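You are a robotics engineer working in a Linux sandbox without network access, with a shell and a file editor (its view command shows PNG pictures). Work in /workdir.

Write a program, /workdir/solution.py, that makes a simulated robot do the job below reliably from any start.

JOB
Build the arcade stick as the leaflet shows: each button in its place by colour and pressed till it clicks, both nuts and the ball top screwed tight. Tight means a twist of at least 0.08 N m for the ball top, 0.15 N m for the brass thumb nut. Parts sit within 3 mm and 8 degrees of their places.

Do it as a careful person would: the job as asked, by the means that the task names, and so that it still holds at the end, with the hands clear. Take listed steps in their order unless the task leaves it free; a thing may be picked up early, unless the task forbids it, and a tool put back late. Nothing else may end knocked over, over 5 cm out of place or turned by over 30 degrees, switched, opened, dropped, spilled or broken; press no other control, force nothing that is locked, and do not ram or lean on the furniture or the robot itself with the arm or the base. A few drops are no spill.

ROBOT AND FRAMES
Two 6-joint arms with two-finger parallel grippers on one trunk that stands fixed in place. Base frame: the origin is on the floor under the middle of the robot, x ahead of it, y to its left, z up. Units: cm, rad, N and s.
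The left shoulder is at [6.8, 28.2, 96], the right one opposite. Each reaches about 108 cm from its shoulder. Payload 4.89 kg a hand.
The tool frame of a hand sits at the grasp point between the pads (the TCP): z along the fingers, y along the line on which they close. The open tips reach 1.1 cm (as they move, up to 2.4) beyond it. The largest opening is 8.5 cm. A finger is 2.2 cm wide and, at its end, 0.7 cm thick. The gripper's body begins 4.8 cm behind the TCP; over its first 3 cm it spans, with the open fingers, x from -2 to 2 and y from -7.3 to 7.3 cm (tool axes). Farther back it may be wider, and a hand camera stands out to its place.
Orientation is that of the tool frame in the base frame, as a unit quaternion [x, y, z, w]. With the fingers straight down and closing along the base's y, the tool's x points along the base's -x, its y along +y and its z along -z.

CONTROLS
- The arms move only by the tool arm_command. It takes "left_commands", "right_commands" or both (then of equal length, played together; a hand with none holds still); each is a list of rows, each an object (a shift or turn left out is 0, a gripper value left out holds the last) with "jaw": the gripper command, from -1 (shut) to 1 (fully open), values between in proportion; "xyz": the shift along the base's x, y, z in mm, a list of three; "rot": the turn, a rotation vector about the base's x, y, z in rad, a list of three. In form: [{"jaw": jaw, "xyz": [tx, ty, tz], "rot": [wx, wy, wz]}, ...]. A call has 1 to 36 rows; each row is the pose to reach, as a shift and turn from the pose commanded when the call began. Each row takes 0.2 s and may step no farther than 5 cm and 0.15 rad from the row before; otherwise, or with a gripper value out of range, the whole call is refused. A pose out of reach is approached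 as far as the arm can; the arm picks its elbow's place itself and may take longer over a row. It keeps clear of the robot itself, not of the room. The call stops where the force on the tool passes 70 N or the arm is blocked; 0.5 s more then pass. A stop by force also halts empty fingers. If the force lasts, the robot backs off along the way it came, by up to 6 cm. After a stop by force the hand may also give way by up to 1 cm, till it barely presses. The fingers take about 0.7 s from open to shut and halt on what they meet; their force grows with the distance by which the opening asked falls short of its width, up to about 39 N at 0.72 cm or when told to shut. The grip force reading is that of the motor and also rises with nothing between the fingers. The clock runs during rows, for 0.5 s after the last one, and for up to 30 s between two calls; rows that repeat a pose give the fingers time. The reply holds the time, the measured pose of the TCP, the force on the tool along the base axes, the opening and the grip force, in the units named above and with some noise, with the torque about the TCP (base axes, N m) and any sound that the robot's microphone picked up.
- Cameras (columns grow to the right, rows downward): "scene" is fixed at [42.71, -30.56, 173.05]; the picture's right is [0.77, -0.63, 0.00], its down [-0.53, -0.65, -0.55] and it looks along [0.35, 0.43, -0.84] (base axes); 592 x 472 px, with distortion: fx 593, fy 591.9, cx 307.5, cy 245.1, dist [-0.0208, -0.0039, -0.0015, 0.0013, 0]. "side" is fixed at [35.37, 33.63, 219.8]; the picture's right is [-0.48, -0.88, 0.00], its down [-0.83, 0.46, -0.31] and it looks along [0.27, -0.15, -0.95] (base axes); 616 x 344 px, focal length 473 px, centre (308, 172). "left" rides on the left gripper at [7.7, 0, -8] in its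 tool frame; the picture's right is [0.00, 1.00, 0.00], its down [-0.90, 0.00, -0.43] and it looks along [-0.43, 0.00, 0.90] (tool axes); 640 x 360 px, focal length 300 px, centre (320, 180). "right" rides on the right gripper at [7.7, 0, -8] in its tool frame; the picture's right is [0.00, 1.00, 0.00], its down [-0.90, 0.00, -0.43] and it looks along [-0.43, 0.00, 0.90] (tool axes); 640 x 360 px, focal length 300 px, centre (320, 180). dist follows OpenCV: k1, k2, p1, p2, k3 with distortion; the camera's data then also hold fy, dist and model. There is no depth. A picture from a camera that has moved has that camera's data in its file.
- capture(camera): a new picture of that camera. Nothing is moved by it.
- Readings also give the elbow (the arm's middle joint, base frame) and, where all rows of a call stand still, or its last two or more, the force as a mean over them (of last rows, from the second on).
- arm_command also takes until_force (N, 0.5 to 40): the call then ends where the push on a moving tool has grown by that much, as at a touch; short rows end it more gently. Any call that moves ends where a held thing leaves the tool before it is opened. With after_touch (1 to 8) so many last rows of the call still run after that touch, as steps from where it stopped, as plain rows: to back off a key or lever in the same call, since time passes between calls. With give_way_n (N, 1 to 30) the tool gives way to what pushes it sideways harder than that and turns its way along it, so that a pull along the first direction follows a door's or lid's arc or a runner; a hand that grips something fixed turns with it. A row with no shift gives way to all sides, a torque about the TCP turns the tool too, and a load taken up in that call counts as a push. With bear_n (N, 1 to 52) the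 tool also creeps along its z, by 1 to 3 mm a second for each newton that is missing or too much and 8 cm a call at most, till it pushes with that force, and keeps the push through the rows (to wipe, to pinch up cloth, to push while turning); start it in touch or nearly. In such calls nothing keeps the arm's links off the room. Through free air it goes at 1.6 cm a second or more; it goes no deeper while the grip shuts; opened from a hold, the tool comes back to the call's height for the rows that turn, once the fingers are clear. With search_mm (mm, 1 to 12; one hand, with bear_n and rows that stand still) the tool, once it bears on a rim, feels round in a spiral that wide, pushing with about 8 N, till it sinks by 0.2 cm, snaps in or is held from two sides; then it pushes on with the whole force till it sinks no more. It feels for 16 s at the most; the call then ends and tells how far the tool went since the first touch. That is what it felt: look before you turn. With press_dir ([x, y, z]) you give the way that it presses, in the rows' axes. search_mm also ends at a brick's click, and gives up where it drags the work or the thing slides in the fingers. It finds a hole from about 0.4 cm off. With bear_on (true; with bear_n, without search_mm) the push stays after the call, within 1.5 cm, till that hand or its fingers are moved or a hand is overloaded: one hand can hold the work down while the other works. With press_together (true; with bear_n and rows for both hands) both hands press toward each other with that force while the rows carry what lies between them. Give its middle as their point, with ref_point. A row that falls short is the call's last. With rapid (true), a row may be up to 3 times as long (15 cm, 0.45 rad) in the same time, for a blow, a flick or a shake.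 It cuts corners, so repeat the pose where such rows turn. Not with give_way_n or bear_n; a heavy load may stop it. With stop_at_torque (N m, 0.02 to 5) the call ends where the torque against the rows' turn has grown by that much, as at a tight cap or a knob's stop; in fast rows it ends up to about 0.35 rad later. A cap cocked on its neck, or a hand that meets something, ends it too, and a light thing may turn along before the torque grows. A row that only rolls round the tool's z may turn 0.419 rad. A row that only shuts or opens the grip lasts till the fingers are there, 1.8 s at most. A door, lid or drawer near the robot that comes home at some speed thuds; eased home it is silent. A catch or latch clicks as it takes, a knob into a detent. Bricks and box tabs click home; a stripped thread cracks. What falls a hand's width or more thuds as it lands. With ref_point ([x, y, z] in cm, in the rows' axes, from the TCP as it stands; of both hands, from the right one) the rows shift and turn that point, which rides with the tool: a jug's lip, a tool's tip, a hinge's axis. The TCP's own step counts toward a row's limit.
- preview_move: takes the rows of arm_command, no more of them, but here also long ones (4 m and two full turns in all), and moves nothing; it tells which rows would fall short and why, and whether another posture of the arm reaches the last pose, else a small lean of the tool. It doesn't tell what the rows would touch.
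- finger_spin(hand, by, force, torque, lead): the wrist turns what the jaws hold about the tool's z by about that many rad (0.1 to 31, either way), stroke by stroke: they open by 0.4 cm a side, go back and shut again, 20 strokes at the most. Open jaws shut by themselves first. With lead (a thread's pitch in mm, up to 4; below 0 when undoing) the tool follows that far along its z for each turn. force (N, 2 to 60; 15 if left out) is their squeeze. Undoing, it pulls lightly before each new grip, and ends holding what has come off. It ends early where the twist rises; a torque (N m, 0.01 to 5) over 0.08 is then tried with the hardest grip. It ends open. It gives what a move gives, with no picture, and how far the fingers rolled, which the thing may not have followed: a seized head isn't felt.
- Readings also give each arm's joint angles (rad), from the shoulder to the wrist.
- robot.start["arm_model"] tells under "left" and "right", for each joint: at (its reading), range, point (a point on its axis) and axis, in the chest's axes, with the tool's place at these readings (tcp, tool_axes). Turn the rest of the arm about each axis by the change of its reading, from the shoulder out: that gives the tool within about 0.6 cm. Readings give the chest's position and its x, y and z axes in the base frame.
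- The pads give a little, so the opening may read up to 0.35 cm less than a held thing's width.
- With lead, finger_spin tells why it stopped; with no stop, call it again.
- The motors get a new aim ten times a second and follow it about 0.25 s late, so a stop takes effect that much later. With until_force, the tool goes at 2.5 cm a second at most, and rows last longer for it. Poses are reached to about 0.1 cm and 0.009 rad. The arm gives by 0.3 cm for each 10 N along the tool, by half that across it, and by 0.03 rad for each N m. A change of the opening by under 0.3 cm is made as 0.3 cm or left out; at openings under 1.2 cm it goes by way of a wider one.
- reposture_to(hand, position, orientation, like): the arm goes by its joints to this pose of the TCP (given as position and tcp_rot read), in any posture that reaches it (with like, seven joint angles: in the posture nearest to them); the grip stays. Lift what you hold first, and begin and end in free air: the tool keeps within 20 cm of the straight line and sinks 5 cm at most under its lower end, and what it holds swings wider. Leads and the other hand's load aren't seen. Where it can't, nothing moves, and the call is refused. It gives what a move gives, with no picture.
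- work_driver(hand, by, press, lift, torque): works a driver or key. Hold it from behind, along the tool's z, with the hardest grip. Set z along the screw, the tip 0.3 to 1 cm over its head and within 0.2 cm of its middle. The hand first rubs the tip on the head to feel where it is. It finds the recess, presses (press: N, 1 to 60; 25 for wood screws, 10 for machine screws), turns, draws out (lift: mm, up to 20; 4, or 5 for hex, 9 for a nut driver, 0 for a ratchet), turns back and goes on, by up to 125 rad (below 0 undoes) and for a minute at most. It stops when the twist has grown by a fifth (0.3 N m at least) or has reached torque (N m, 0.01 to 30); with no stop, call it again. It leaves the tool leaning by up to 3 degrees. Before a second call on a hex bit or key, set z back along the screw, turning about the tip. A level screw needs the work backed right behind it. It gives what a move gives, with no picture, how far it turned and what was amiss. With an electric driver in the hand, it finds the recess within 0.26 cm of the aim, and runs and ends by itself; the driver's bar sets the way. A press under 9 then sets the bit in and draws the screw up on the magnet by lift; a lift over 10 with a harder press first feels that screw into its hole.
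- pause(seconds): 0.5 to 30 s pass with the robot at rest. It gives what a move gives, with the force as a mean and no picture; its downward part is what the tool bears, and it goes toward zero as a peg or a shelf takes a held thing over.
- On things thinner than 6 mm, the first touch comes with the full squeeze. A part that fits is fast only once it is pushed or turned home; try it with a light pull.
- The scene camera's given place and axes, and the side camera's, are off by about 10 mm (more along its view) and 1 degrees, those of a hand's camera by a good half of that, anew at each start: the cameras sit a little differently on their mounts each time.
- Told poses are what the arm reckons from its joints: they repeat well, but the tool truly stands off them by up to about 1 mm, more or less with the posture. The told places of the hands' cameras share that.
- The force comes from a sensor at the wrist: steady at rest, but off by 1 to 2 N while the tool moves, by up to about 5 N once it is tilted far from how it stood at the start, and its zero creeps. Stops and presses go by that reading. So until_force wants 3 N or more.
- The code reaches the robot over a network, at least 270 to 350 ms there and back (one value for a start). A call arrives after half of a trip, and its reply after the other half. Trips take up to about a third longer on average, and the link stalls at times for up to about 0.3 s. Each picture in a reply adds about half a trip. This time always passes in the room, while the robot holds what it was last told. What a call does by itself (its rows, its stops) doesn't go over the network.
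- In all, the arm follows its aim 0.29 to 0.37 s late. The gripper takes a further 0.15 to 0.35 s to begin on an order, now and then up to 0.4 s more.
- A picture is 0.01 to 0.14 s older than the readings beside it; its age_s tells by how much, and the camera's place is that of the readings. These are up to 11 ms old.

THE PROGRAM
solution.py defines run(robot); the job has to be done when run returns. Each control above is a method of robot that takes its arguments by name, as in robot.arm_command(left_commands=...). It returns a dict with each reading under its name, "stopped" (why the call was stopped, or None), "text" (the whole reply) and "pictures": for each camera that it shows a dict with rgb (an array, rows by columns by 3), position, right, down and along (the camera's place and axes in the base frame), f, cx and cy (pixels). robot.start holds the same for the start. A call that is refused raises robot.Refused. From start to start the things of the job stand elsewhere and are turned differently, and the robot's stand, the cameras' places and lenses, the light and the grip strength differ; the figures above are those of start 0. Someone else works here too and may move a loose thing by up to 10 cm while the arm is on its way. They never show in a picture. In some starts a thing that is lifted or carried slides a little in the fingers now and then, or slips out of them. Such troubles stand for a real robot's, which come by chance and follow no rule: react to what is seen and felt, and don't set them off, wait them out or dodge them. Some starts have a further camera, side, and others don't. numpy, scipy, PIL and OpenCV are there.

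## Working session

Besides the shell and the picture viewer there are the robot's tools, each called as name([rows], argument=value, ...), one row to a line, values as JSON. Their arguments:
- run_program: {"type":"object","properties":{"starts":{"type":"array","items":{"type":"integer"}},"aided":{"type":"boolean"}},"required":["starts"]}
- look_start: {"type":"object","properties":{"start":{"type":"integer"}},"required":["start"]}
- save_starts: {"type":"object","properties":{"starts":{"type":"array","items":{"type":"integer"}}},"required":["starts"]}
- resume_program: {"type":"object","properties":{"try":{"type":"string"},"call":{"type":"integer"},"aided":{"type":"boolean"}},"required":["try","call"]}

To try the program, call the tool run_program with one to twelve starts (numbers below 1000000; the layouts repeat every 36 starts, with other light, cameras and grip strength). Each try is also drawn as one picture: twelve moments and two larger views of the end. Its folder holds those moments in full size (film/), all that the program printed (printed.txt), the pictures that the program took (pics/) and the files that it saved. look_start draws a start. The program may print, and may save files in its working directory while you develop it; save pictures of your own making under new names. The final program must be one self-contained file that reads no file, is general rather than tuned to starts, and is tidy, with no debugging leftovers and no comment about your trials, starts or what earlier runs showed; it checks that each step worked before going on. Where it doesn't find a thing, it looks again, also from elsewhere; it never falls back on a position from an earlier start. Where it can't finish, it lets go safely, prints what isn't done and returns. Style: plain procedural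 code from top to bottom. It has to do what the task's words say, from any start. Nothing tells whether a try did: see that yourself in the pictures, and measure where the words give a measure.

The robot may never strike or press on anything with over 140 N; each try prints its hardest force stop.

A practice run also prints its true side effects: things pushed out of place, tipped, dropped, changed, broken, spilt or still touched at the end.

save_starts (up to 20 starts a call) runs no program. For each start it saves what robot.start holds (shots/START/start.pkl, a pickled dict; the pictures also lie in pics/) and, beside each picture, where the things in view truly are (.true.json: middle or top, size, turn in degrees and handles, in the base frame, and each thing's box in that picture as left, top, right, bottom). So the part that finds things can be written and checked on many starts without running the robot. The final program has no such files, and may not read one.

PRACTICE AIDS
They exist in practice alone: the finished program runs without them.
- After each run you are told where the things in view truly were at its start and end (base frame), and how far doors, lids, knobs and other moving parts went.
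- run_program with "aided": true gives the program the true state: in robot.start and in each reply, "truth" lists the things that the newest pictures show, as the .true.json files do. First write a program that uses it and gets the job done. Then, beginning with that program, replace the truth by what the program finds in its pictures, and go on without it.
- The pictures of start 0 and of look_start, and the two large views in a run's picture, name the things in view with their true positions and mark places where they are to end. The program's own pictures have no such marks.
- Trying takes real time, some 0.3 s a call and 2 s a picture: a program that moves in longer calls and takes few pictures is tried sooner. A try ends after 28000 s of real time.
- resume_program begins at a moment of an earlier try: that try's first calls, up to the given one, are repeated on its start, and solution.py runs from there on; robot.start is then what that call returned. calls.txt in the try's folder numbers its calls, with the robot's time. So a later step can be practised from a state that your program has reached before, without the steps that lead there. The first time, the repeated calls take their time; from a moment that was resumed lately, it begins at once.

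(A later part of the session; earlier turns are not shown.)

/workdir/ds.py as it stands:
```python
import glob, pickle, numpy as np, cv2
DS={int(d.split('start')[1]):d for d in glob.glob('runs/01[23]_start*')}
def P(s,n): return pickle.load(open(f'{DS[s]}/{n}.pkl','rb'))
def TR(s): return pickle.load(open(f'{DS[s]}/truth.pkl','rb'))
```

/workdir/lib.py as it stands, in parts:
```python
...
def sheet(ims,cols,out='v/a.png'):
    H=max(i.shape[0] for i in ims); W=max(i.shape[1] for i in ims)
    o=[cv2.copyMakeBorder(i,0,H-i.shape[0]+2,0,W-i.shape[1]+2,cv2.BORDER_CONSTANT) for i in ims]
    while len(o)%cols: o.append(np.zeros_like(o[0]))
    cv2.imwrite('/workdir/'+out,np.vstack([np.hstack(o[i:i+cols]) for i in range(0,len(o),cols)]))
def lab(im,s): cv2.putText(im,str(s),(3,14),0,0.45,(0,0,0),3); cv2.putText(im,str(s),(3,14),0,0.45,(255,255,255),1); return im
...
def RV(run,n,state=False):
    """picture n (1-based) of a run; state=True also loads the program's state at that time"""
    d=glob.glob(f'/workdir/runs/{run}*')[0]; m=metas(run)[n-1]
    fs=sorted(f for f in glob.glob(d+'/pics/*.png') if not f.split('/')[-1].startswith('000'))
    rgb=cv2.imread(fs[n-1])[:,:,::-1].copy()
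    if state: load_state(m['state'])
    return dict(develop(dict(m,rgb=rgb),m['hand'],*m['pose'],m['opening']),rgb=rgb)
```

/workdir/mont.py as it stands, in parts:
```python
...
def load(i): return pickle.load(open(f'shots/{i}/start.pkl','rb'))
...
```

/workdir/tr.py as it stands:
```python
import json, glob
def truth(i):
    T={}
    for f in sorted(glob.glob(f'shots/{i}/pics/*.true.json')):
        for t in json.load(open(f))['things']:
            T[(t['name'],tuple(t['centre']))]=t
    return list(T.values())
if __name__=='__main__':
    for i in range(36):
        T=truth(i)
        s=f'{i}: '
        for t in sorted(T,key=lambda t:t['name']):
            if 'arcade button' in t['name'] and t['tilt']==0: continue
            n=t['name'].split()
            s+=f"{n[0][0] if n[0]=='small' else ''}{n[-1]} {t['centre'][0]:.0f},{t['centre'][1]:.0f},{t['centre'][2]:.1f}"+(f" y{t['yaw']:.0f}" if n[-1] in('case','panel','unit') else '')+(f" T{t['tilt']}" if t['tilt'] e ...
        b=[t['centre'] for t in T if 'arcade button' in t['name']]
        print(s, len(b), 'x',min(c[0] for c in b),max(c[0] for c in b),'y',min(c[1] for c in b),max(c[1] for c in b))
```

View /workdir/v/a.png

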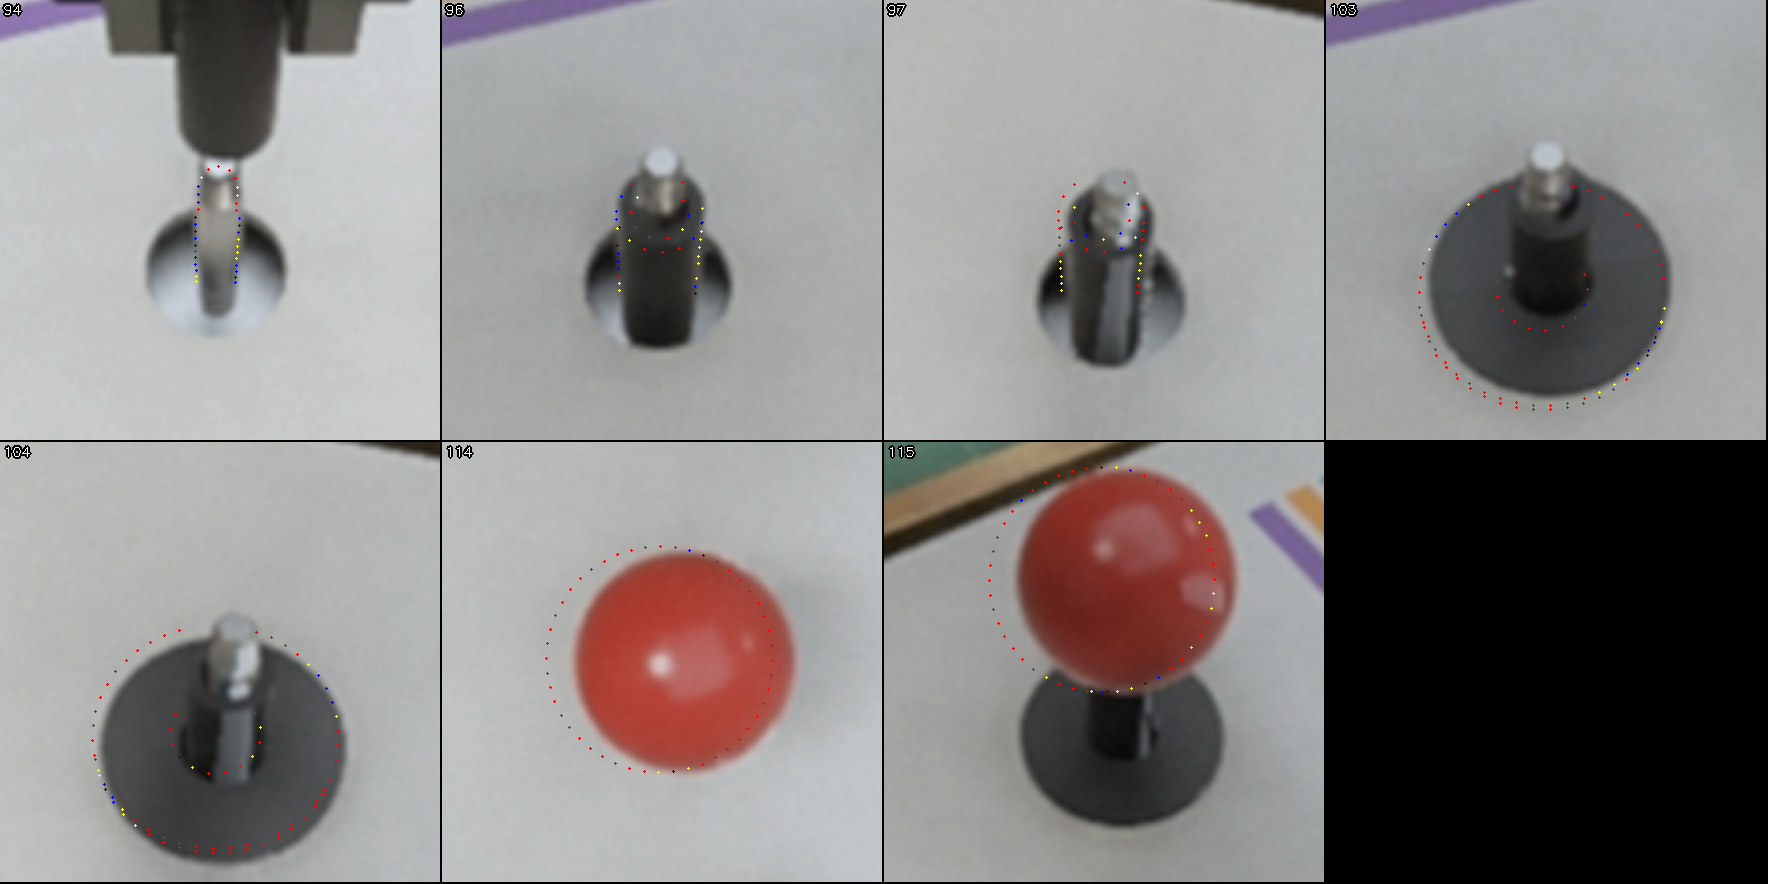

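```bash
cd /workdir && sed -n 30,100p runs/018_start39/log.txt | grep -v -E "^spots|\[pic" | cut -c1-170; grep -h "  base" runs/018_start39/log.txt | tr '\n' ' '; for s in 37 44 45 61 69; do echo; echo $s; grep -h -E "^placed" runs/018_start$s/log.txt; sed -n '/black sleeve/,$p' runs/018_start$s/log.txt | grep -E "short|searched|seen|aim miss" | cut -c1-90 | head -14; done
```

```text
== the lever unit left 18 try 0 call 27 t 61.00 real 87
large case ([86.39  4.94 80.8 ] -89.95) [0.71 0.51 0.44 0.43]
examined case [86.39  4.94 80.83] -89.94 0.72
large lever ([69.62 29.3  78.8 ] 11.39) [0.71 0.26 0.19 0.17]
examined lever [69.63 29.28 78.74] 11.32 0.76
large lever ([69.64 29.27 78.74] 11.34) [0.81 0.28 0.28 0.26]
examined lever [69.64 29.27 78.73] 11.35 0.82
take left lever lean [0. 0. 0.] cost 0.16 roll 10.75
  hover [ 0.   -0.01 -0.  ] 0.83 False
  width 4.99 landing [0.03 0.05 0.01]
  in hand [ 0.1  -0.01  0.11] [-0.1   1.13 -0.04] 0.63
  base [-0.01  0.03 -0.  ] -0.01 0.61
  aim miss [0.01 0.02 0.03] [ 0.1  -0.27  0.18]
  short 1.23 [-0.01  0.05  1.23] (0.30 1.80 -0.60)
  searched 0.07 [-0.24  0.17  0.07]
placed lever [-0.24  0.06 -0.01] -0.03 0.82
== the panel left 17 try 0 call 55 t 143.30 real 245
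large case ([86.24  5.03 80.83] -89.09) [0.65 0.53 0.43 0.43]
examined case [86.24  5.03 80.81] -89.10 0.70
large panel ([87.38 35.95 78.17] -89.95) [0.83 0.35 0.3  0.12]
examined panel [87.38 35.95 78.19] -89.96 0.83
take left panel lean [0. 0. 0.] cost 0.30 roll -96.10
  hover [ 0.  0. -0.] 0.89 False
  width 0.97 landing [-0.01  0.03  0.04]
  in hand [ 0.02  0.   -0.  ] [-0.07 -0.04 -0.14] 0.84
  aim miss [-0.04  0.01 -0.04] [0.45 0.1  0.4 ]
  short -0.04 [ 0.01  0.02 -0.04] (-0.50 1.20 0.20)
placed panel [ 0.01  0.   -0.03] 0.48 0.85
== finding the small parts left 16 try 0 call 78 t 198.30 real 333
mount right [-0.4  -0.64 -0.79  0.43  0.09  0.29] [86.31  5.04 81.26] -88.74 0.86 5
mat (81.20 5.00) (91.60 39.20) 90.00
== the white small button at (2.7, 5.5) left 13 try 0 call 107 t 271.60 real 422
  base [-0.01  0.03 -0.  ] -0.01 0.61   base [0.11 0.04 0.  ] -0.16 0.62   base [-0.03  0.03  0.  ] -0.03 0.80   base [ 0.03 -0.02  0.  ] 0.17 0.69   base [-0.11  0.03  0.  ] 0.09 0.88   base [ 0.03 -0.02  0.  ] -0.28 0.66   base [-0.03  0.   -0.  ] 0.18 0.87   base [0.12 0.01 0.  ] -0.07 0.67   base [ 0.02 -0.11  0.  ] -0.02 0.66   base [-0.03  0.08  0.  ] -0.02 0.85   base [-0.08  0.02 -0.  ] 0.08 0.82   base [ 0.03 -0.02  0.  ] 0.01 0.84   base [ 0.01  0.02 -0.  ] 0.02 0.85   base [-0.   -0.02 -0.  ] -0.02 0.87   base [-0.01  0.01 -0.  ] 0.01 0.88   base [0.01 0.01 0.  ] 0.00 0.89 
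37
placed lever [ 0.03 -0.04 -0.03] -89.86 0.77
placed panel [ 0.03 -0.02 -0.02] 0.09 0.87

44
placed lever [-0.   -0.05  0.01] -0.13 0.77
placed panel [ 0.04  0.01 -0.03] 0.12 0.90
  aim miss [-0.01 -0.07  0.1 ] [0.24 0.16 0.18]
  short 4.06 [ 0.01 -0.04  4.06] (-0.70 -0.20 1.50)
  searched -0.33 [ 0.05  0.12 -0.33]
  seen [ 0.01  0.06 -0.03] 0.38 0.35
TROUBLE the sleeve is not seen down in its place
  seen [ 0.01  0.05 -0.03] 0.34 0.33
  seen [ 0.01  0.06 -0.03] 0.43 0.34
  seen [ 0.01 -0.    0.01] 0.24 0.25
  seen [0.01 0.03 0.03] 0.37 0.27

45
placed lever [ 0.   -0.02 -0.04] 0.09 0.76
placed panel [ 0.05  0.   -0.02] -0.16 0.87
  seen [ 0.  -0.   0.4] 0.11 0.06
  aim miss [ 0.03 -0.08 -0.03] [-0.14  0.01 -0.02]
  short -0.05 [ 0.06 -0.06 -0.05] (0.30 0.00 0.70)
  seen [ 0.01 -0.04  0.05] 0.57 0.32
TROUBLE the sleeve is not seen down in its place
  seen [-0.   -0.05  0.04] 0.62 0.35
  seen [ 0.   -0.04  0.  ] 0.62 0.36
  seen [0.   0.   0.44] 0.06 0.22
  seen [ 0.01 -0.01 -0.02] 0.06 0.13
  seen [-0.01 -0.   -0.06] 0.08 0.20
  seen [ 0.   -0.01  0.4 ] 0.05 0.15

61
placed lever [-0.06  0.03  0.01] 89.98 0.82
placed panel [-0.01  0.01 -0.07] -0.20 0.91
  aim miss [-0.    0.03  0.04] [0.12 0.22 0.41]
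  short -0.07 [ 0.04  0.   -0.07] (-1.10 1.80 0.20)
  seen [0.01 0.   0.03] 0.71 0.70
  aim miss [ 0.05 -0.09 -0.04] [-0.09  0.47  0.05]
  short -0.13 [ 0.04 -0.11 -0.13] (-1.60 1.40 -0.10)
  seen [ 0.01 -0.05 -0.01] 0.90 0.70
  seen [-0.    0.01  0.  ] 0.05 0.00
  seen [0.01 0.   0.02] 0.07 0.00
  seen [0. 0. 0.] 0.05 0.00
  aim miss [-0.   -0.01  0.01] [ 0.24  0.11 -0.06]
  short 0.27 [ 0.01 -0.02  0.27] (-0.50 0.70 0.90)
  searched 0.34 [0.19 0.23 0.34]
  aim miss [ 0.   -0.03  0.01] [ 0.34 -0.01  0.07]
  short 0.23 [ 0.01 -0.04  0.23] (-0.60 0.80 0.50)

69
placed lever [ 0.04  0.02 -0.02] -0.16 0.84
placed panel [ 0.03 -0.05 -0.01] 0.02 0.90
  seen [-0.   0.   0.4] 0.10 0.08
  aim miss [-0.01 -0.03 -0.05] [ 0.18 -0.35  0.18]
  short 4.00 [-0.05 -0.06  4.  ] (1.40 -1.10 0.60)
  searched -0.39 [ 0.   -0.06 -0.39]
  seen [-0.01 -0.02 -0.01] 0.64 0.40
  aim miss [ 0.03 -0.    0.08] [ 0.13 -0.2   0.18]
  short -0.03 [ 0.01 -0.04 -0.03] (1.70 -0.80 0.70)
  seen [-0.03 -0.05 -0.02] 0.86 0.81
  aim miss [ 0.03 -0.05  0.11] [0.04 0.34 0.07]
  short -0.00 [ 0.08 -0.08 -0.  ] (1.60 -1.20 0.20)
  seen [ 0.01 -0.04 -0.04] 0.70 0.73
```

```bash
cd /workdir && sed -n '/black sleeve/,$p' runs/018_start45/log.txt | grep -v -E "^spots (teal|purple|orange|yellow|white|red)|^False" | cut -c1-170 | head -90
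```

```text
== the black sleeve at (-7.8, -0.6) left 3 try 0 call 429 t 1040.60 real 1651
  [pic 128 call 433]
  [pic 129 call 435]
  identify black [90.95 21.8  77.6 ] ((sleeve 90 0.26) (sleeve 90 0.25) (sleeve 90 0.24))
inspected black [92.7  22.05 78.6 ] None
  [pic 130 call 437]
  [pic 131 call 439]
  identify black [51.45 -8.7  77.  ] ((sleeve 0 0.24) (sleeve 88 0.24) (sleeve 91 0.23))
  identify grey [ 50.45 -11.45  76.4 ] ((washer 0 0.21))
inspected black [ 55.7 -12.2  77. ] None
  [pic 132 call 441]
  [pic 133 call 443]
  identify black [74.95 -2.7  77.6 ] ((sleeve 90 0.59) (sleeve 90 0.56) (sleeve 90 0.37))
inspected black [74.7 -2.7 77.6] None
  [pic 134 call 445]
  [pic 135 call 448]
  identify black [90.95  7.05 77.6 ] ((sleeve 91 0.42) (sleeve 90 0.41) (sleeve 0 0.41))
  identify black [90.95  9.55 77.6 ] ((sleeve 0 0.50) (sleeve 91 0.42) (sleeve 91 0.41))
  identify black [90.95  4.55 77.6 ] ((sleeve 91 0.40) (sleeve 90 0.40) (sleeve 91 0.39))
inspected black [90.7  9.8 77.6] None
  [pic 136 call 450]
  [pic 137 call 452]
  identify black [78.2 26.3 77.6] ((sleeve 91 0.41) (sleeve 90 0.39) (sleeve 0 0.35))
  identify black [80.7 26.3 77.6] ((sleeve 91 0.42) (sleeve 91 0.40) (sleeve 0 0.35))
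  identify black [84.45 26.3  77.6 ] ((sleeve 90 0.76) (sleeve 90 0.74) (sleeve 0 0.23))
inspected black [79.7 26.3 77.6] (sleeve [82.98 25.23 76.18] 90 0.76 0.02)
TROUBLE the sleeve can not be reached
== the black sleeve at (-7.8, -0.6) left 3 try 1 call 454 t 1110.60 real 1740
  [pic 138 call 456]
  [pic 139 call 458]
  seen [ 0.  -0.   0.4] 0.11 0.06
  [pic 140 call 460]
  [pic 141 call 463]
  identify black [90.95 21.55 77.6 ] ((sleeve 91 0.36) (sleeve 90 0.35) (sleeve 90 0.35))
  identify black [90.95 17.3  77.6 ] ((sleeve 90 0.34) (sleeve 89 0.33) (sleeve 89 0.33))
  identify black [93.45 21.55 78.6 ] ((sleeve 0 0.74) (sleeve 89 0.37) (sleeve 90 0.26))
  identify black [90.7 14.8 77.6] ((sleeve 90 0.31) (sleeve 90 0.30) (sleeve 90 0.30))
inspected black [90.95 16.8  77.6 ] (sleeve [93.15 21.57 77.66] 0 0.74 1.04)
take left sleeve lean [ 6.02 -6.    0.  ] cost 2.23 roll -2.51
  [pic 142 call 465]
  hover [-0.03  0.02  0.  ] 0.81 0.65
  width 1.17 landing [ 0.05 -0.04 -0.  ]
  [pic 143 call 470]
  in hand [-0.01  0.01 -0.01] [-0.09  0.18  0.01] 0.75
  base [ 0.01  0.01 -0.  ] 0.02 0.84
  aim miss [ 0.03 -0.08 -0.03] [-0.14  0.01 -0.02]
  short -0.05 [ 0.06 -0.06 -0.05] (0.30 0.00 0.70)
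  [pic 144 call 477]
  [pic 145 call 479]
  seen [ 0.01 -0.04  0.05] 0.57 0.32
TROUBLE the sleeve is not seen down in its place
== the black sleeve at (-7.8, -0.6) left 3 try 2 call 481 t 1174.20 real 1834
  [pic 146 call 483]
  [pic 147 call 485]
  seen [-0.   -0.05  0.04] 0.62 0.35
  [pic 148 call 487]
  [pic 149 call 489]
  seen [ 0.   -0.04  0.  ] 0.62 0.36
== the grey washer at (-7.8, -0.6) left 2 try 0 call 489 t 1187.00 real 1850
  [pic 150 call 491]
  [pic 151 call 493]
  identify red [64.2   9.55 77.3 ] ((ball 0 0.83))
  hole contrast 0.17 [ 0.75 -0.66  0.1 ]
  identify grey [64.45 15.3  77.  ] ((washer 0 0.47))
inspected grey [63.95 15.3  77.  ] None
  [pic 152 call 495]
  [pic 153 call 497]
  identify black [47.95 39.55 77.  ] ((sleeve 0 0.25) (sleeve 90 0.22) (sleeve 90 0.22))
inspected grey [52.2  38.55 76.4 ] None
  [pic 154 call 500]
  [pic 155 call 502]
  [pic 156 call 504]
  [pic 157 call 507]
  [pic 158 call 509]
  [pic 159 call 511]
  [pic 160 call 513]
  [pic 161 call 515]
mat (76.15 11.92) (91.64 39.54) 89.60
  [pic 162 call 517]
  [pic 163 call 519]
  [pic 164 call 521]
  [pic 165 call 523]
  [pic 166 call 526]
spots black ((46.70 44.40 0.59) (46.70 17.70 0.53) (74.70 -2.80 0.51) (46.40 23.40 0.46) (46.40 39.90 0.45) (46.70 48.20 0.34))
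spots grey ((63.90 15.40 0.42) (53.70 35.70 0.17) (46.70 61.70 0.13))
  [pic 167 call 529]
  [pic 168 call 531]
  identify orange [62.65 11.67 77.1 ] ((button 19 0.28) (button 0 0.27) (button 17 0.24))
  identify black [63.65 13.92 77.6 ] ((sleeve 90 0.32) (sleeve 90 0.32) (sleeve 90 0.29))
  identify grey [64.15 15.17 77.  ] ((washer 0 0.52))
```

```bash
cd /workdir && grep -h "in hand" runs/017*/log.txt runs/018*/log.txt | python3 -c "
import sys,re
for l in sys.stdin:
    v=[float(x) for x in re.findall(r'-?\d+\.\d*',l)]
    if max(map(abs,v[:3]))>0.07 or max(map(abs,v[3:6]))>3 or v[6]<0.4: print(l.strip())
"; grep -h "  ! " runs/018*/log.txt | cut -c1-220 | head -20; sed -n 1,50p runs/018_start45/log.txt | grep -v -E "\[pic|^spots|^False" | cut -c1-150
```

```text
in hand [-0.04 -0.   -0.04] [-0.06 -0.43 -0.  ] 0.33
in hand [-0.03  0.01 -0.03] [-0.05 -0.06 -0.  ] 0.34
in hand [-0.02  0.   -0.02] [-0.06 -0.26 -0.  ] 0.35
in hand [-0.01 -0.01 -0.01] [-0.01 -0.07 -0.  ] 0.35
in hand [ 0.02 -0.    0.01] [ 0.01  0.04 -0.  ] 0.35
in hand [ 0.   -0.    0.01] [-0.01 -0.19 -0.  ] 0.36
in hand [-0.    0.01  0.01] [-0.02 -0.05 -0.  ] 0.34
in hand [-0.02  0.01 -0.01] [-0.05 -0.   -0.  ] 0.33
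in hand [-0.01 -0.01 -0.01] [-0.02 -0.15 -0.  ] 0.36
in hand [-0.02  0.01 -0.01] [-0.03 -0.17 -0.  ] 0.35
in hand [ 0.   -0.01 -0.02] [-0.01 -0.02 -0.  ] 0.36
in hand [-0.01  0.01  0.  ] [-0.01 -0.07 -0.  ] 0.36
in hand [-0.02 -0.01  0.  ] [ 0.02 -0.05  0.  ] 0.34
in hand [ 0.02 -0.01 -0.01] [-0.   -0.06  0.  ] 0.25
in hand [ 0.1  -0.01  0.11] [-0.1   1.13 -0.04] 0.63
in hand [-0.01 -0.   -0.  ] [ 0.01 -0.14 -0.  ] 0.38
in hand [ 0.01 -0.    0.01] [ 0.01 -0.06 -0.  ] 0.31
in hand [-0.03 -0.01 -0.02] [0.02 0.3  0.  ] 0.33
in hand [-0.03  0.   -0.01] [ 0.    0.19 -0.  ] 0.37
in hand [-0.01  0.01  0.01] [ 0.02 -0.14 -0.01] 0.37
in hand [0.02 0.   0.09] [-0.01  0.05  0.02] 0.64
in hand [-0.02 -0.    0.09] [ 0.   -0.36  0.02] 0.65
in hand [-0.04 -0.01  0.08] [ 0.01 -0.11 -0.  ] 0.71
in hand [ 0.    0.   -0.01] [-0.01  0.29  0.  ] 0.31
in hand [-0.04 -0.02 -0.11] [-0.02 -0.17  0.01] 0.55
in hand [-0.08 -0.01 -0.01] [-0.  0. -0.] 0.80
  ! 154 (stops so far: 1, the hardest at 70 N)
  ! 155 (stops so far: 1, the hardest at 70 N)
  ! 156 (stops so far: 1, the hardest at 70 N)
  ! 159 (stops so far: 1, the hardest at 70 N)
  ! 160 (stops so far: 1, the hardest at 70 N)
  ! 161 (stops so far: 1, the hardest at 70 N)
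  ! 163 (stops so far: 1, the hardest at 70 N)
  ! 165 (stops so far: 1, the hardest at 70 N)
  ! 168 (stops so far: 1, the hardest at 70 N)
  ! 169 (stops so far: 1, the hardest at 70 N)
  ! 170 (stops so far: 1, the hardest at 70 N)
  ! 172 (stops so far: 1, the hardest at 70 N)
  ! 174 (stops so far: 1, the hardest at 70 N)
  ! 175 (stops so far: 1, the hardest at 70 N)
  ! 176 (stops so far: 1, the hardest at 70 N)
  ! 177 (stops so far: 1, the hardest at 70 N)
  ! 179 (stops so far: 1, the hardest at 70 N)
  ! 181 (stops so far: 1, the hardest at 70 N)
  ! 184 (stops so far: 1, the hardest at 70 N)
  ! 185 (stops so far: 1, the hardest at 70 N)
== finding the case, the panel and the lever unit left 19 try 0 call 0 t 0.00 real 0
leaflet [100.65 -15.    75.5 ] [103.65  27.    75.5 ]
TROUBLE the panel was not seen from close by
== finding the case, the panel and the lever unit left 19 try 1 call 29 t 62.00 real 84
leaflet [100.65 -15.    75.5 ] [103.65  28.    75.5 ]
TROUBLE the panel was not seen from close by
== finding the case, the panel and the lever unit left 19 try 2 call 59 t 132.10 real 177
leaflet [100.65 -15.    75.5 ] [103.65  27.5   75.5 ]
mount left [-0.33  0.33 -0.44  0.   -0.05 -0.54] [82.53 42.72 77.07] -90.22 0.54 3
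```

```bash
cd /workdir && sed -n 50,100p runs/018_start45/log.txt | grep -v -E "\[pic|^spots|^False" | cut -c1-150 | head -14; cat > t8.py <<'E'
exec(open('lib.py').read())
ims=[]
for n in (9,10,11,12,13,150,151,144):
    v=RV('018_start45',n,True)
    ims.append(lab(v['rgb'][::-1,::-1,::-1].copy(),n))
sheet(ims,3)
E
python3 t8.py; python3 -c "
import json,glob
for t in json.load(open(glob.glob('shots/9/pics/*side*true.json')[0] if glob.glob('shots/9/pics/*side*true.json') else glob.glob('shots/9/pics/*true.json')[0])) if 0 else []: print(t)
from tr import *
for t in truth(9): 
    if t['name'][:5] in('panel','case','dust ','parts') or 'panel' in t['name'] or 'washer' in t['name']: print(str(t)[:200])"
```

```text
mount left [-0.33  0.33 -0.44  0.   -0.05 -0.54] [82.53 42.72 77.07] -90.22 0.54 3
TROUBLE the pictures of the panel did not agree
== finding the case, the panel and the lever unit left 19 try 3 call 89 t 202.80 real 267
leaflet [100.65 -15.    75.5 ] [103.65  27.    75.5 ]
mount left [-0.18  0.51 -1.56  0.12 -0.06 -0.43] [82.38 42.84 78.18] -90.35 0.91 3
leaflet [101.38 -15.5   75.5 ] [104.38  27.    75.5 ]
mat (76.20 12.00) (39.60 91.20) -0.00
large case ([81.27 11.87 80.8 ] -90.32) [0.77 0.58 0.51 0.43]
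large lever ([66.11 48.45 78.8 ] 16.66) [0.74 0.2 ]
large strip ([93.65  9.27 76.6 ] 89.69) [0.74 0.73 0.72 0.71]
== the lever unit left 18 try 0 call 117 t 268.40 real 360
large case ([81.27 11.84 80.8 ] -90.36) [0.73 0.53 0.47 0.47]
examined case [81.26 11.84 80.82] -90.36 0.72
large lever ([66.1  48.41 78.8 ] 16.50) [0.69 0.3  0.25 0.21]
{'name': 'button panel', 'centre': [82.4, 42.9, 78.0], 'size': [28.0, 18.0, 0.4], 'yaw': -90.0, 'tilt': 0, 'foot_top_z': [77.8, 78.2], 'box': [130, 127, 220, 199]}
{'name': 'dust washer', 'centre': [63.8, 15.4, 77.9], 'size': [3.8, 3.8, 0.2], 'yaw': -90.0, 'tilt': 0, 'foot_top_z': [77.8, 78.0], 'box': [267, 210, 282, 225]}
```

View /workdir/v/a.png

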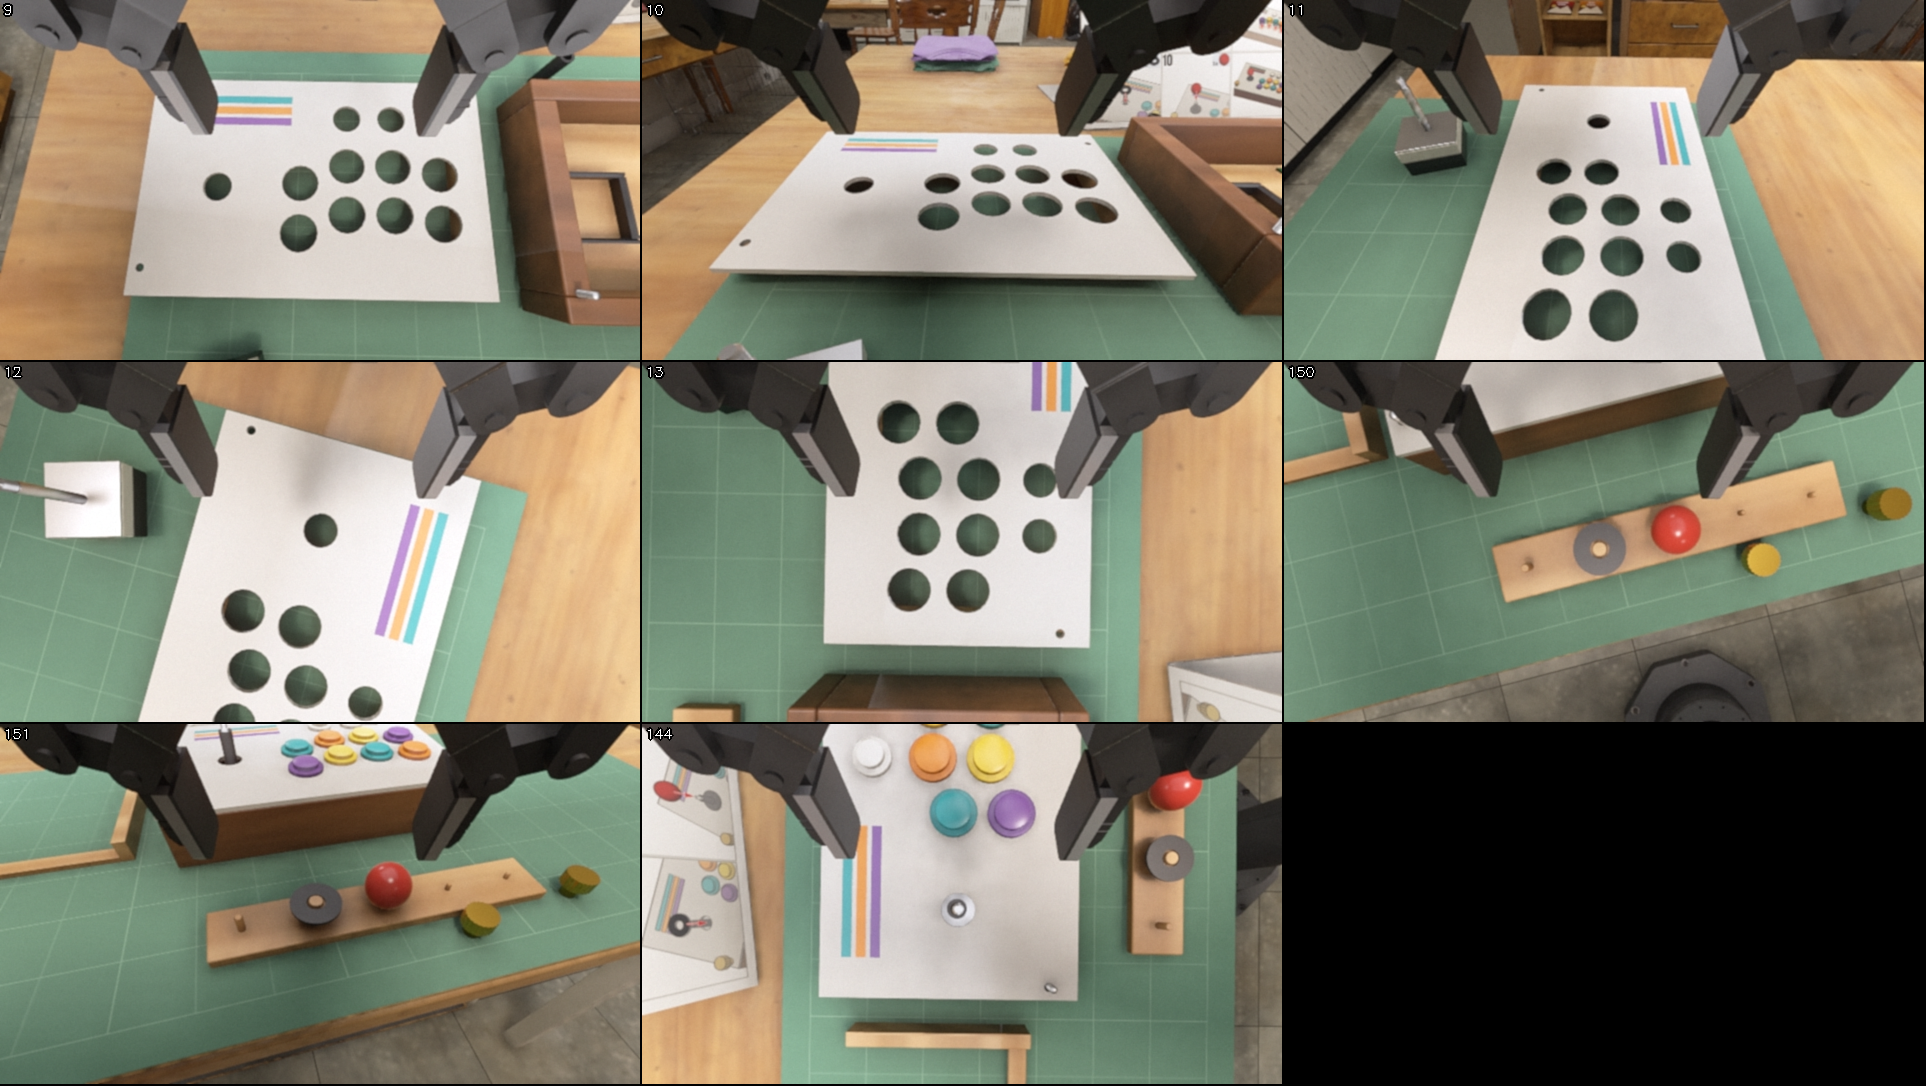

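```bash
cd /workdir && sed -n '/finding the small/,$p' runs/018_start37/log.txt | grep -v -E "^spots|^False|\[pic|stops so far|in hand|aim miss|  base|hover" | cut -c1-170 | head -75; sed -n 148,156p runs/018_start37/moves.txt | cut -c1-260
```

```text
== finding the small parts left 16 try 0 call 74 t 167.90 real 268
TROUBLE the panel was not seen from close by
== finding the small parts left 16 try 1 call 88 t 200.40 real 302
mount right [ 0.    0.32 -0.72 -0.26  0.3   0.47] [76.37 24.95 81.25] -89.74 0.89 3
mat (71.40 25.00) (91.60 39.60) 90.00
== the white small button at (2.7, 5.5) left 13 try 0 call 118 t 269.90 real 388
  identify orange [72.65  5.5  77.1 ] ((button 0 1.17) (button 13 0.96) (button 13 0.95))
  identify white [77.4  4.5 77.8] ((small button 0 0.93) (small button 16 0.85) (small button 14 0.85))
  identify black [75.15  4.75 77.6 ] ((sleeve 89 0.24) (sleeve 89 0.24) (sleeve 89 0.23))
inspected white [77.15  4.5  77.8 ] (small button [76.95  4.47 77.19] 0 0.93 0.09)
take left small button lean [0.13 0.   0.  ] cost 0.05 roll -19.83
  width 2.71 landing [ 0.03 -0.05 -0.01]
  short -0.14 [-0.   -0.03 -0.14] (0.30 -0.40 -0.10)
  press 25 touch 0.17 [ 0.07 -0.02  0.05] True
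== the white small button at (6.5, 5.5) left 12 try 0 call 137 t 314.20 real 466
  identify white [86.4 -7.5 77.8] ((small button 0 1.05) (small button 14 0.88) (small button 13 0.86))
inspected white [86.4 -7.5 77.8] (small button [86.28 -7.61 77.14] 0 1.05 0.04)
take left small button lean [ 18.13 -18.     0.  ] cost 0.97 roll -0.47
  width 2.69 landing [-0.04 -0.03  0.06]
  short 0.39 [-0.   -0.    0.39] (0.10 -1.20 -0.60)
  searched -0.82 [ 0.12  0.12 -0.82]
  press 25 touch 0.19 [ 0.07 -0.02  0.03] True
== the teal button at (-1.1, -0.2) left 11 try 0 call 159 t 375.40 real 591
  identify teal [ 79.65 -23.5   76.5 ] ((button 84 1.11) (button 0 0.71) (button 17 0.69))
inspected teal [ 79.4  -23.75  76.5 ] (button [ 79.37 -23.79  76.53] 84 1.11 0.05)
rearrange button 84 [ 68.4 -12.   77.1]
take right button lean [ 42.16 -42.     0.  ] cost 3.72 roll -82.08
  width 3.29 landing [-0.01 -0.03  0.05]
  set down 0.05
  identify teal [ 68.92 -11.99  77.1 ] ((button 0 1.03) (button 15 0.78) (button 16 0.77))
inspected teal [ 68.42 -11.99  77.16] (button [ 68.45 -12.03  77.11] 0 1.03 0.01)
take left button lean [0.09 0.   0.  ] cost 0.01 roll 2.38
  width 3.31 landing [ 0.   -0.06 -0.02]
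  short -0.14 [-0.02 -0.   -0.14] (0.10 -0.40 0.40)
  press 25 touch 0.19 [ 0.03 -0.07  0.15] False
  press 38 touch 0.19 [-0.03 -0.09  0.03] True
== the orange button at (2.7, 1.3) left 10 try 0 call 196 t 467.40 real 751
  identify orange [72.65  5.56 77.1 ] ((button 0 1.21) (button 13 0.93) (button 16 0.92))
  identify yellow [66.9   7.81 77.1 ] ((nut 0 1.30) (nut 63 0.68) (nut 62 0.64))
  identify black [70.4  10.56 77.6 ] ((sleeve 90 0.50) (sleeve 91 0.49) (sleeve 90 0.28))
inspected orange [72.15  5.56 77.2 ] (button [72.2   5.58 77.15] 0 1.21 0.05)
take left button lean [0.16 0.   0.  ] cost 0.15 roll -53.19
  width 3.29 landing [-0.06  0.06  0.08]
  short -0.05 [ 0.03 -0.07 -0.05] (-0.20 -0.60 0.00)
  press 25 touch 0.18 [ 0.04 -0.07  0.06] True
== the yellow button at (6.5, 1.3) left 9 try 0 call 215 t 509.20 real 828
  identify purple [72.4 -2.5 77.1] ((button 0 0.97) (button 14 0.86) (button 23 0.84))
  identify yellow [77.15 -2.25 77.1 ] ((button 0 1.13) (button 14 0.87) (button 20 0.85))
  identify black [72.65 -4.5  77.6 ] ((sleeve 0 0.17) (sleeve 89 0.17) (sleeve 89 0.16))
inspected yellow [77.15 -2.5  77.1 ] (button [76.99 -2.33 77.17] 0 1.13 0.06)
take left button lean [0.17 0.   0.  ] cost 0.24 roll 1.07
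  width 3.31 landing [ 0.03 -0.05  0.05]
  short 0.43 [ 0.06 -0.02  0.43] (0.00 -0.20 -0.20)
  searched -1.09 [-0.24 -0.05 -1.09]
  press 25 touch 0.18 [-0.02 -0.03  0.15] False
  press 38 touch 0.18 [-0.1  -0.01  0.04] True
== the purple button at (10.3, 0.7) left 8 try 0 call 236 t 574.70 real 1034
  identify purple [72.52 -2.63 77.1 ] ((button 0 1.07) (button 15 0.90) (button 13 0.89))
  identify black [70.02 -3.38 77.6 ] ((sleeve 0 0.24) (sleeve 90 0.18) (sleeve 91 0.17))
inspected purple [72.27 -2.63 77.11] (button [72.29 -2.65 77.13] 0 1.07 0.03)
take left button lean [0.12 0.   0.  ] cost 0.12 roll 7.10
  width 3.31 landing [-0.01 -0.03 -0.05]
  short -0.15 [ 0.   -0.01 -0.15] (-0.40 -0.20 -0.30)
  press 25 touch 0.17 [ 0.12 -0.05  0.14] False
  press 38 touch 0.17 [ 0.06 -0.05  0.04] True
== the purple button at (-1.1, -4.2) left 7 try 0 call 256 t 617.80 real 1103
  identify purple [ 78.15 -10.75  77.1 ] ((button 0 1.09) (button 12 0.98) (button 14 0.94))
  identify black [ 75.65 -10.    77.6 ] ((sleeve 90 0.19) (sleeve 90 0.18) (sleeve 90 0.17))
inspected purple [ 77.9 -10.5  77.1] (button [ 77.92 -10.54  77.14] 0 1.09 0.04)
take left button lean [ 6.2 -6.   0. ] cost 0.20 roll 6.00
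  width 3.29 landing [-0.01  0.01  0.05]
  short -0.11 [-0.    0.06 -0.11] (0.00 -0.70 -0.20)
  press 25 touch 0.17 [-0.04  0.02  0.  ] True
== the yellow button at (2.7, -2.7) left 6 try 0 call 275 t 661.80 real 1170
  identify yellow [55.4  16.25 77.1 ] ((nut 0 1.29) (nut 60 0.82) (nut 64 0.81))
215 509.20 left 3 () {} [77.8  22.24 87.22] miss [-0.05  0.01 -1.34] [-0.08  0.14  0.  ] F (0.00 -0.70 -0.60) w 0.00 None (stops so far: 1, the hardest at 70 N)
216 511.70 left 7 {0: 8.5} {} [76.19 -1.59 88.04] miss [ 0.01 -0.06 -0.  ] [-0.11  0.04 -0.13] F (-0.10 -0.40 0.20) w 8.52 None (stops so far: 1, the hardest at 70 N)
218 517.90 left 23 {0: 8.5} {} [76.74 -3.89 88.09] miss [-0.05 -0.06  0.05] [-0.09 -0.07 -0.27] F (-0.20 -0.40 -0.10) w 8.52 None (stops so far: 1, the hardest at 70 N)
220 525.90 left 19 {0: 4.2} {} [76.95 -2.34 82.79] miss [-0.04 -0.02  0.04] [-0.26  0.22 -0.14] F (-0.10 -0.20 -0.40) w 4.15 None (stops so far: 1, the hardest at 70 N)
222 529.00 left 8 () {'until_force': 5.0} [76.99 -2.35 79.77] miss [ 0.02 -0.05  0.02] [-0.26  0.22 -0.14] F (0.30 -0.40 0.20) w 4.15 None (stops so far: 1, the hardest at 70 N)
223 531.40 left 1 {0: 0} {} [77.   -2.35 79.8 ] miss [ 0.03 -0.05  0.05] [-0.26  0.22 -0.14] F (0.10 -0.40 0.50) w 3.31 None (stops so far: 1, the hardest at 70 N)
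224 533.00 left 3 () {} [76.98 -2.34 82.73] miss [ 0.01 -0.04 -0.02] [-0.26  0.22 -0.14] F (-0.20 -0.50 -0.60) w 3.31 None (stops so far: 1, the hardest at 70 N)
225 536.20 left 11 () {} [77.89 18.43 87.27] miss [ 0.05 -0.04  0.04] [-0.11  0.04 -0.18] F (-0.10 -0.50 -0.10) w 3.31 None (stops so far: 1, the hardest at 70 N)
227 538.20 left 2 () {} [77.89 18.42 86.  ] miss [ 0.04 -0.04  0.07] [-0.33  0.02 -0.18] F (0.20 -0.60 -0.50) w 3.31 None (stops so far: 1, the hardest at 70 N)
```

```bash
cd /workdir && grep -n -E "^(14[6-9]|15[0-6]) " runs/018_start37/moves.txt | cut -c1-420; grep -E "^(228|229) " runs/018_start37/moves.txt | cut -c1-420; sed -n '/finding the small/,$p' runs/018_start37/log.txt | grep -v -E "^spots|^False|\[pic|stops so far|in hand|aim miss|  base|hover" | cut -c1-170 | sed -n '84,110p'; grep -h -E "  short" runs/018*/log.txt | awk '{printf "%s ", $2}'
```

```text
92:146 343.30 left 8 () {'until_force': 5.0} [85.98 -7.36 79.7 ] miss [0.06 0.06 0.01] [-0.15  0.04  0.24] F (0.00 -0.30 0.30) w 3.60 None ()
93:147 345.90 left 1 {0: 0} {} [85.88 -7.45 79.75] miss [-0.04 -0.03  0.06] [-0.03  0.01  0.26] F (0.40 -0.50 0.30) w 2.69 None ()
94:148 347.50 left 3 () {} [85.89 -7.46 82.68] miss [-0.03 -0.04 -0.01] [-0.15  0.04  0.24] F (0.00 -0.80 -0.40) w 2.69 None ()
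95:149 353.00 left 22 () {} [81.46 18.17 87.19] miss [-0.03 -0.01 -0.01] [-0.14 -0.14  0.01] F (0.10 -1.00 -0.60) w 2.69 None ()
96:151 355.00 left 2 () {} [81.49 18.15 85.95] miss [ 0.01 -0.04  0.05] [-0.11 -0.12  0.01] F (0.30 -0.90 -0.60) w 2.69 None ()
97:152 358.20 left 13 () {'until_force': 4.0} [81.48 18.19 85.09] miss [-0.   -0.    0.49] [-0.11 -0.12  0.01] F (0.10 -1.20 -0.60) w 2.69 stopped in row 12 (left hand): the force on the tool changed by as much as was asked; the commanded pose now lies on the row's line, as far along as the tool got (stopped in row 12 (left hand): the force on the tool changed by as much as was asked; the commanded pose now lies on t
98:153 363.00 left 3 () {'bear_n': 10, 'search_mm': 4, 'press_dir': [0, 0, -1]} [81.6  18.31 83.88] miss [ 0.12  0.12 -1.21] [0. 0. 0.] F (0.30 -0.40 0.30) w 2.69 stopped in row 3 (left hand): the force on the tool passed its limit at 70 N (the readings are from after the stop); the commanded pose is now the measured one (the left tool went since the first touch: [0.12, 0.1, 0.01] stops so far: 1, the hardest at 70 N
99:154 364.60 left 1 {0: 3.6} {} [81.6  18.3  83.88] miss [ 0.   -0.01  0.  ] [0. 0. 0.] F (0.30 -0.90 -1.00) w 3.65 None (stops so far: 1, the hardest at 70 N)
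100:155 366.10 left 3 () {} [81.66 18.26 87.38] miss [ 0.06 -0.05  0.  ] [0. 0. 0.] F (0.30 -1.20 -1.10) w 3.65 None (stops so far: 1, the hardest at 70 N)
101:156 368.10 left 2 {0: 0.0} {} [82.34 18.62 87.7 ] miss [ 0.09 -0.01 -0.03] [-0.14 -0.14  0.01] F (-0.20 -0.80 -1.10) w 0.00 None (stops so far: 1, the hardest at 70 N)
228 541.40 left 13 () {'until_force': 4.0} [77.91 18.44 85.16] miss [ 0.06 -0.02  0.53] [-0.33  0.02 -0.18] F (0.00 -0.20 -0.20) w 3.31 stopped in row 12 (left hand): the force on the tool changed by as much as was asked; the commanded pose now lies on the row's line, as far along as the tool got (stops so far: 1, the hardest at 70 N stopped in row 12 (left hand): the force on the tool changed by as much as was asked
229 559.80 left 3 () {'bear_n': 10, 'search_mm': 4, 'press_dir': [0, 0, -1]} [77.61 18.41 83.64] miss [-0.3  -0.03 -1.52] [ 0.79 -1.09 -2.98] F (4.60 -1.20 6.10) w 3.31 None (the left tool went since the first touch: [-0.23, 0.0, 0.02] stops so far: 1, the hardest at 70 N)
inspected teal [ 92.9  -15.25  76.5 ] None
mat (71.40 25.00) (91.60 39.60) 90.00
  identify teal [ 92.65 -15.    76.5 ] ((button 17 1.27) (button 13 1.08) (button 0 0.98))
inspected teal [ 92.9 -15.   76.5] (button [ 92.62 -14.73  76.83] 17 1.27 0.03)
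TROUBLE the button can not be reached
== the teal button at (6.5, -2.7) left 5 try 1 call 339 t 812.30 real 1370
  seen [ 0.01 -0.    0.43] 0.03 0.00
  identify teal [ 92.62 -15.23  76.5 ] ((button 17 1.27) (button 0 0.93) (button 16 0.93))
inspected teal [ 92.62 -14.73  76.83] (button [ 92.65 -14.71  76.81] 17 1.27 0.00)
TROUBLE the button can not be reached
== the teal button at (6.5, -2.7) left 5 try 2 call 351 t 848.90 real 1403
  seen [ 0.01 -0.    0.43] 0.02 0.00
  identify teal [ 92.65 -15.21  76.5 ] ((button 17 1.26) (button 15 1.02) (button 0 0.97))
inspected teal [ 92.65 -14.71  76.81] (button [ 92.65 -14.72  76.81] 17 1.26 0.00)
TROUBLE the button can not be reached
== the teal button at (6.5, -2.7) left 5 try 3 call 363 t 885.20 real 1440
  seen [ 0.01 -0.01  0.44] 0.04 0.00
  identify teal [ 92.65 -15.22  76.5 ] ((button 17 1.28) (button 15 1.03) (button 0 0.97))
inspected teal [ 92.65 -14.72  76.81] (button [ 92.65 -14.72  76.81] 17 1.28 0.00)
TROUBLE the button can not be reached
== the teal button at (6.5, -2.7) left 5 try 4 call 375 t 921.70 real 1476
  seen [ 0.02 -0.01  0.44] 0.05 0.00
  identify teal [ 92.65 -15.22  76.5 ] ((button 17 1.25) (button 16 1.01) (button 0 0.94))
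inspected teal [ 92.65 -14.72  76.81] (button [ 92.64 -14.71  76.82] 17 1.25 0.01)
TROUBLE the button can not be reached
0.01 -0.03 -0.14 0.39 -0.14 -0.05 0.43 -0.15 -0.11 -0.02 1.23 -0.04 -0.13 -0.14 -0.10 -0.07 -0.09 -0.06 -0.14 -0.10 -0.09 -0.11 4.97 4.05 2.02 1.99 0.29 -0.01 -0.03 -0.01 -0.11 -0.11 -0.06 -0.09 -0.07 0.46 -0.05 -0.08 0.54 4.06 0.01 0.03 -0.12 -0.12 -0.07 -0.06 -0.10 -0.10 -0.05 -0.06 -0.08 -0.04 -0.05 -0.01 -0.06 -0.05 -0.06 -0.10 -0.05 -0.09 -0.11 -0.10 0.34 -0.12 -0.07 -0.07 -0.13 0.27 0.23 0.20 -0.05 -0.04 -0.10 -0.11 -0.14 -0.05 -0.13 -0.16 0.31 -0.05 0.23 -0.15 4.00 -0.03 -0.00 
```

```bash
cd /workdir && for d in runs/017* runs/018*; do grep -h "search_mm" $d/moves.txt | python3 -c "
import sys,re
for l in sys.stdin:
    print('$d'[5:],l.split()[0],re.search(r'miss \[.*?\] \[.*?\]',l).group(0),re.search(r' w \S+',l).group(0),re.findall(r'first touch: (\[.*?\])',l), 'STOP' if '70 N (the' in l else '')
"; done
```

```text
017_start36 128 miss [ 0.11  0.17 -0.5 ] [-0.19  0.24 -0.26]  w 2.35 ['[0.1, 0.17, -0.51]'] 
017_start58 117 miss [-0.06  0.06 -0.45] [0.07 0.35 0.12]  w 2.27 ['[-0.05, 0.05, -0.46]'] 
017_start58 327 miss [-0.02  0.    0.  ] [ 0.17 -0.19 -0.58]  w 2.73 ['[-0.02, 0.0, 0.0]'] 
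017_start58 333 miss [-0.06  0.02  0.  ] [-0.08 -0.14 -0.58]  w 2.73 ['[-0.05, 0.02, 0.0]'] 
017_start58 339 miss [-0.04  0.04 -0.02] [ 0.31 -0.27 -0.69]  w 2.73 ['[-0.03, 0.04, 0.0]'] 
017_start58 359 miss [-0.04  0.    0.  ] [ 0.14 -0.08 -0.94]  w 2.73 ['[-0.02, 0.0, 0.0]'] 
017_start58 365 miss [-0.04 -0.02  0.  ] [-0.13 -0.39 -0.8 ]  w 2.73 ['[-0.02, -0.02, 0.0]'] 
017_start58 371 miss [-0.02  0.    0.  ] [ 0.17 -0.19 -0.36]  w 2.73 ['[-0.04, 0.01, 0.0]'] 
017_start58 391 miss [ 0.03 -0.01  0.  ] [ 0.3   0.2  -1.09]  w 2.73 ['[0.02, 0.0, 0.0]'] 
017_start58 397 miss [0.   0.02 0.  ] [ 0.52  0.26 -0.94]  w 2.73 ['[0.0, 0.02, 0.0]'] 
017_start58 403 miss [ 0.    0.05 -0.01] [ 0.17 -0.19 -0.47]  w 2.73 ['[-0.02, 0.01, 0.0]'] 
017_start58 423 miss [-0.02  0.02  0.  ] [ 0.59 -0.43 -1.06]  w 2.73 ['[-0.02, 0.02, 0.0]'] 
017_start58 429 miss [-0.04  0.01  0.  ] [-0.05 -0.25 -0.98]  w 2.73 ['[-0.03, 0.01, 0.0]'] 
017_start58 435 miss [-0.05  0.01  0.  ] [-0.05 -0.25 -0.83]  w 2.73 ['[-0.03, 0.01, 0.0]'] 
018_start37 153 miss [ 0.12  0.12 -1.21] [0. 0. 0.]  w 2.69 ['[0.12, 0.1, 0.01]'] STOP
018_start37 229 miss [-0.3  -0.03 -1.52] [ 0.79 -1.09 -2.98]  w 3.31 ['[-0.23, 0.0, 0.02]'] 
018_start39 49 miss [-0.23  0.12 -1.16] [-0.08 -0.08 -0.32]  w 4.99 ['[-0.29, 0.04, -0.11]'] 
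018_start39 348 miss [ 0.02 -0.04 -0.92] [ 0.15 -0.6   0.  ]  w 1.17 ['[0.02, -0.05, -0.91]'] 
018_start39 354 miss [ 0.05 -0.04 -4.39] [ 0.23 -0.03 -0.  ]  w 1.17 ['[0.07, -0.02, -4.4]'] 
018_start39 374 miss [ 0.   -0.07 -0.06] [-0.42 -0.52  1.17]  w 3.81 ['[0.01, -0.07, -0.04]'] 
018_start39 380 miss [ 0.18 -0.15 -2.24] [-0.1   0.13  0.  ]  w 3.81 ['[0.13, -0.11, -2.23]'] 
018_start39 412 miss [ 0.55 -0.38 -0.19] [ 0.7   0.02 -0.  ]  w 3.41 ['[0.57, -0.37, -0.21]'] 
018_start44 274 miss [ 0.01 -0.07 -1.18] [-0.17 -0.45 -0.03]  w 3.29 ['[0.0, -0.05, -1.19]'] 
018_start44 343 miss [-0.1  -0.02 -1.21] [ 0.4  -0.79  0.65]  w 3.31 ['[-0.09, -0.02, -1.21]'] 
018_start44 363 miss [ 0.04  0.16 -4.39] [-0.11  0.01 -0.11]  w 1.15 ['[0.05, 0.17, -4.39]'] 
018_start61 314 miss [-0.03 -0.11 -0.96] [ 0.31  0.18 -0.02]  w 3.31 ['[-0.04, -0.09, -0.94]'] 
018_start61 834 miss [0.18 0.25 0.07] [-0.23  0.03  0.13]  w 3.47 ['[0.18, 0.25, 0.06]'] 
018_start61 840 miss [ 0.05 -0.04 -0.03] [-0.06 -0.45 -1.05]  w 3.47 ['[0.05, -0.03, -0.03]'] 
018_start61 846 miss [ 0.01 -0.01 -0.01] [-0.12  0.01 -1.15]  w 3.47 ['[0.01, -0.01, -0.01]'] 
018_start69 531 miss [ 0.05  0.   -4.39] [0.16 0.33 0.  ]  w 1.20 ['[0.05, 0.0, -4.4]'] 
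```

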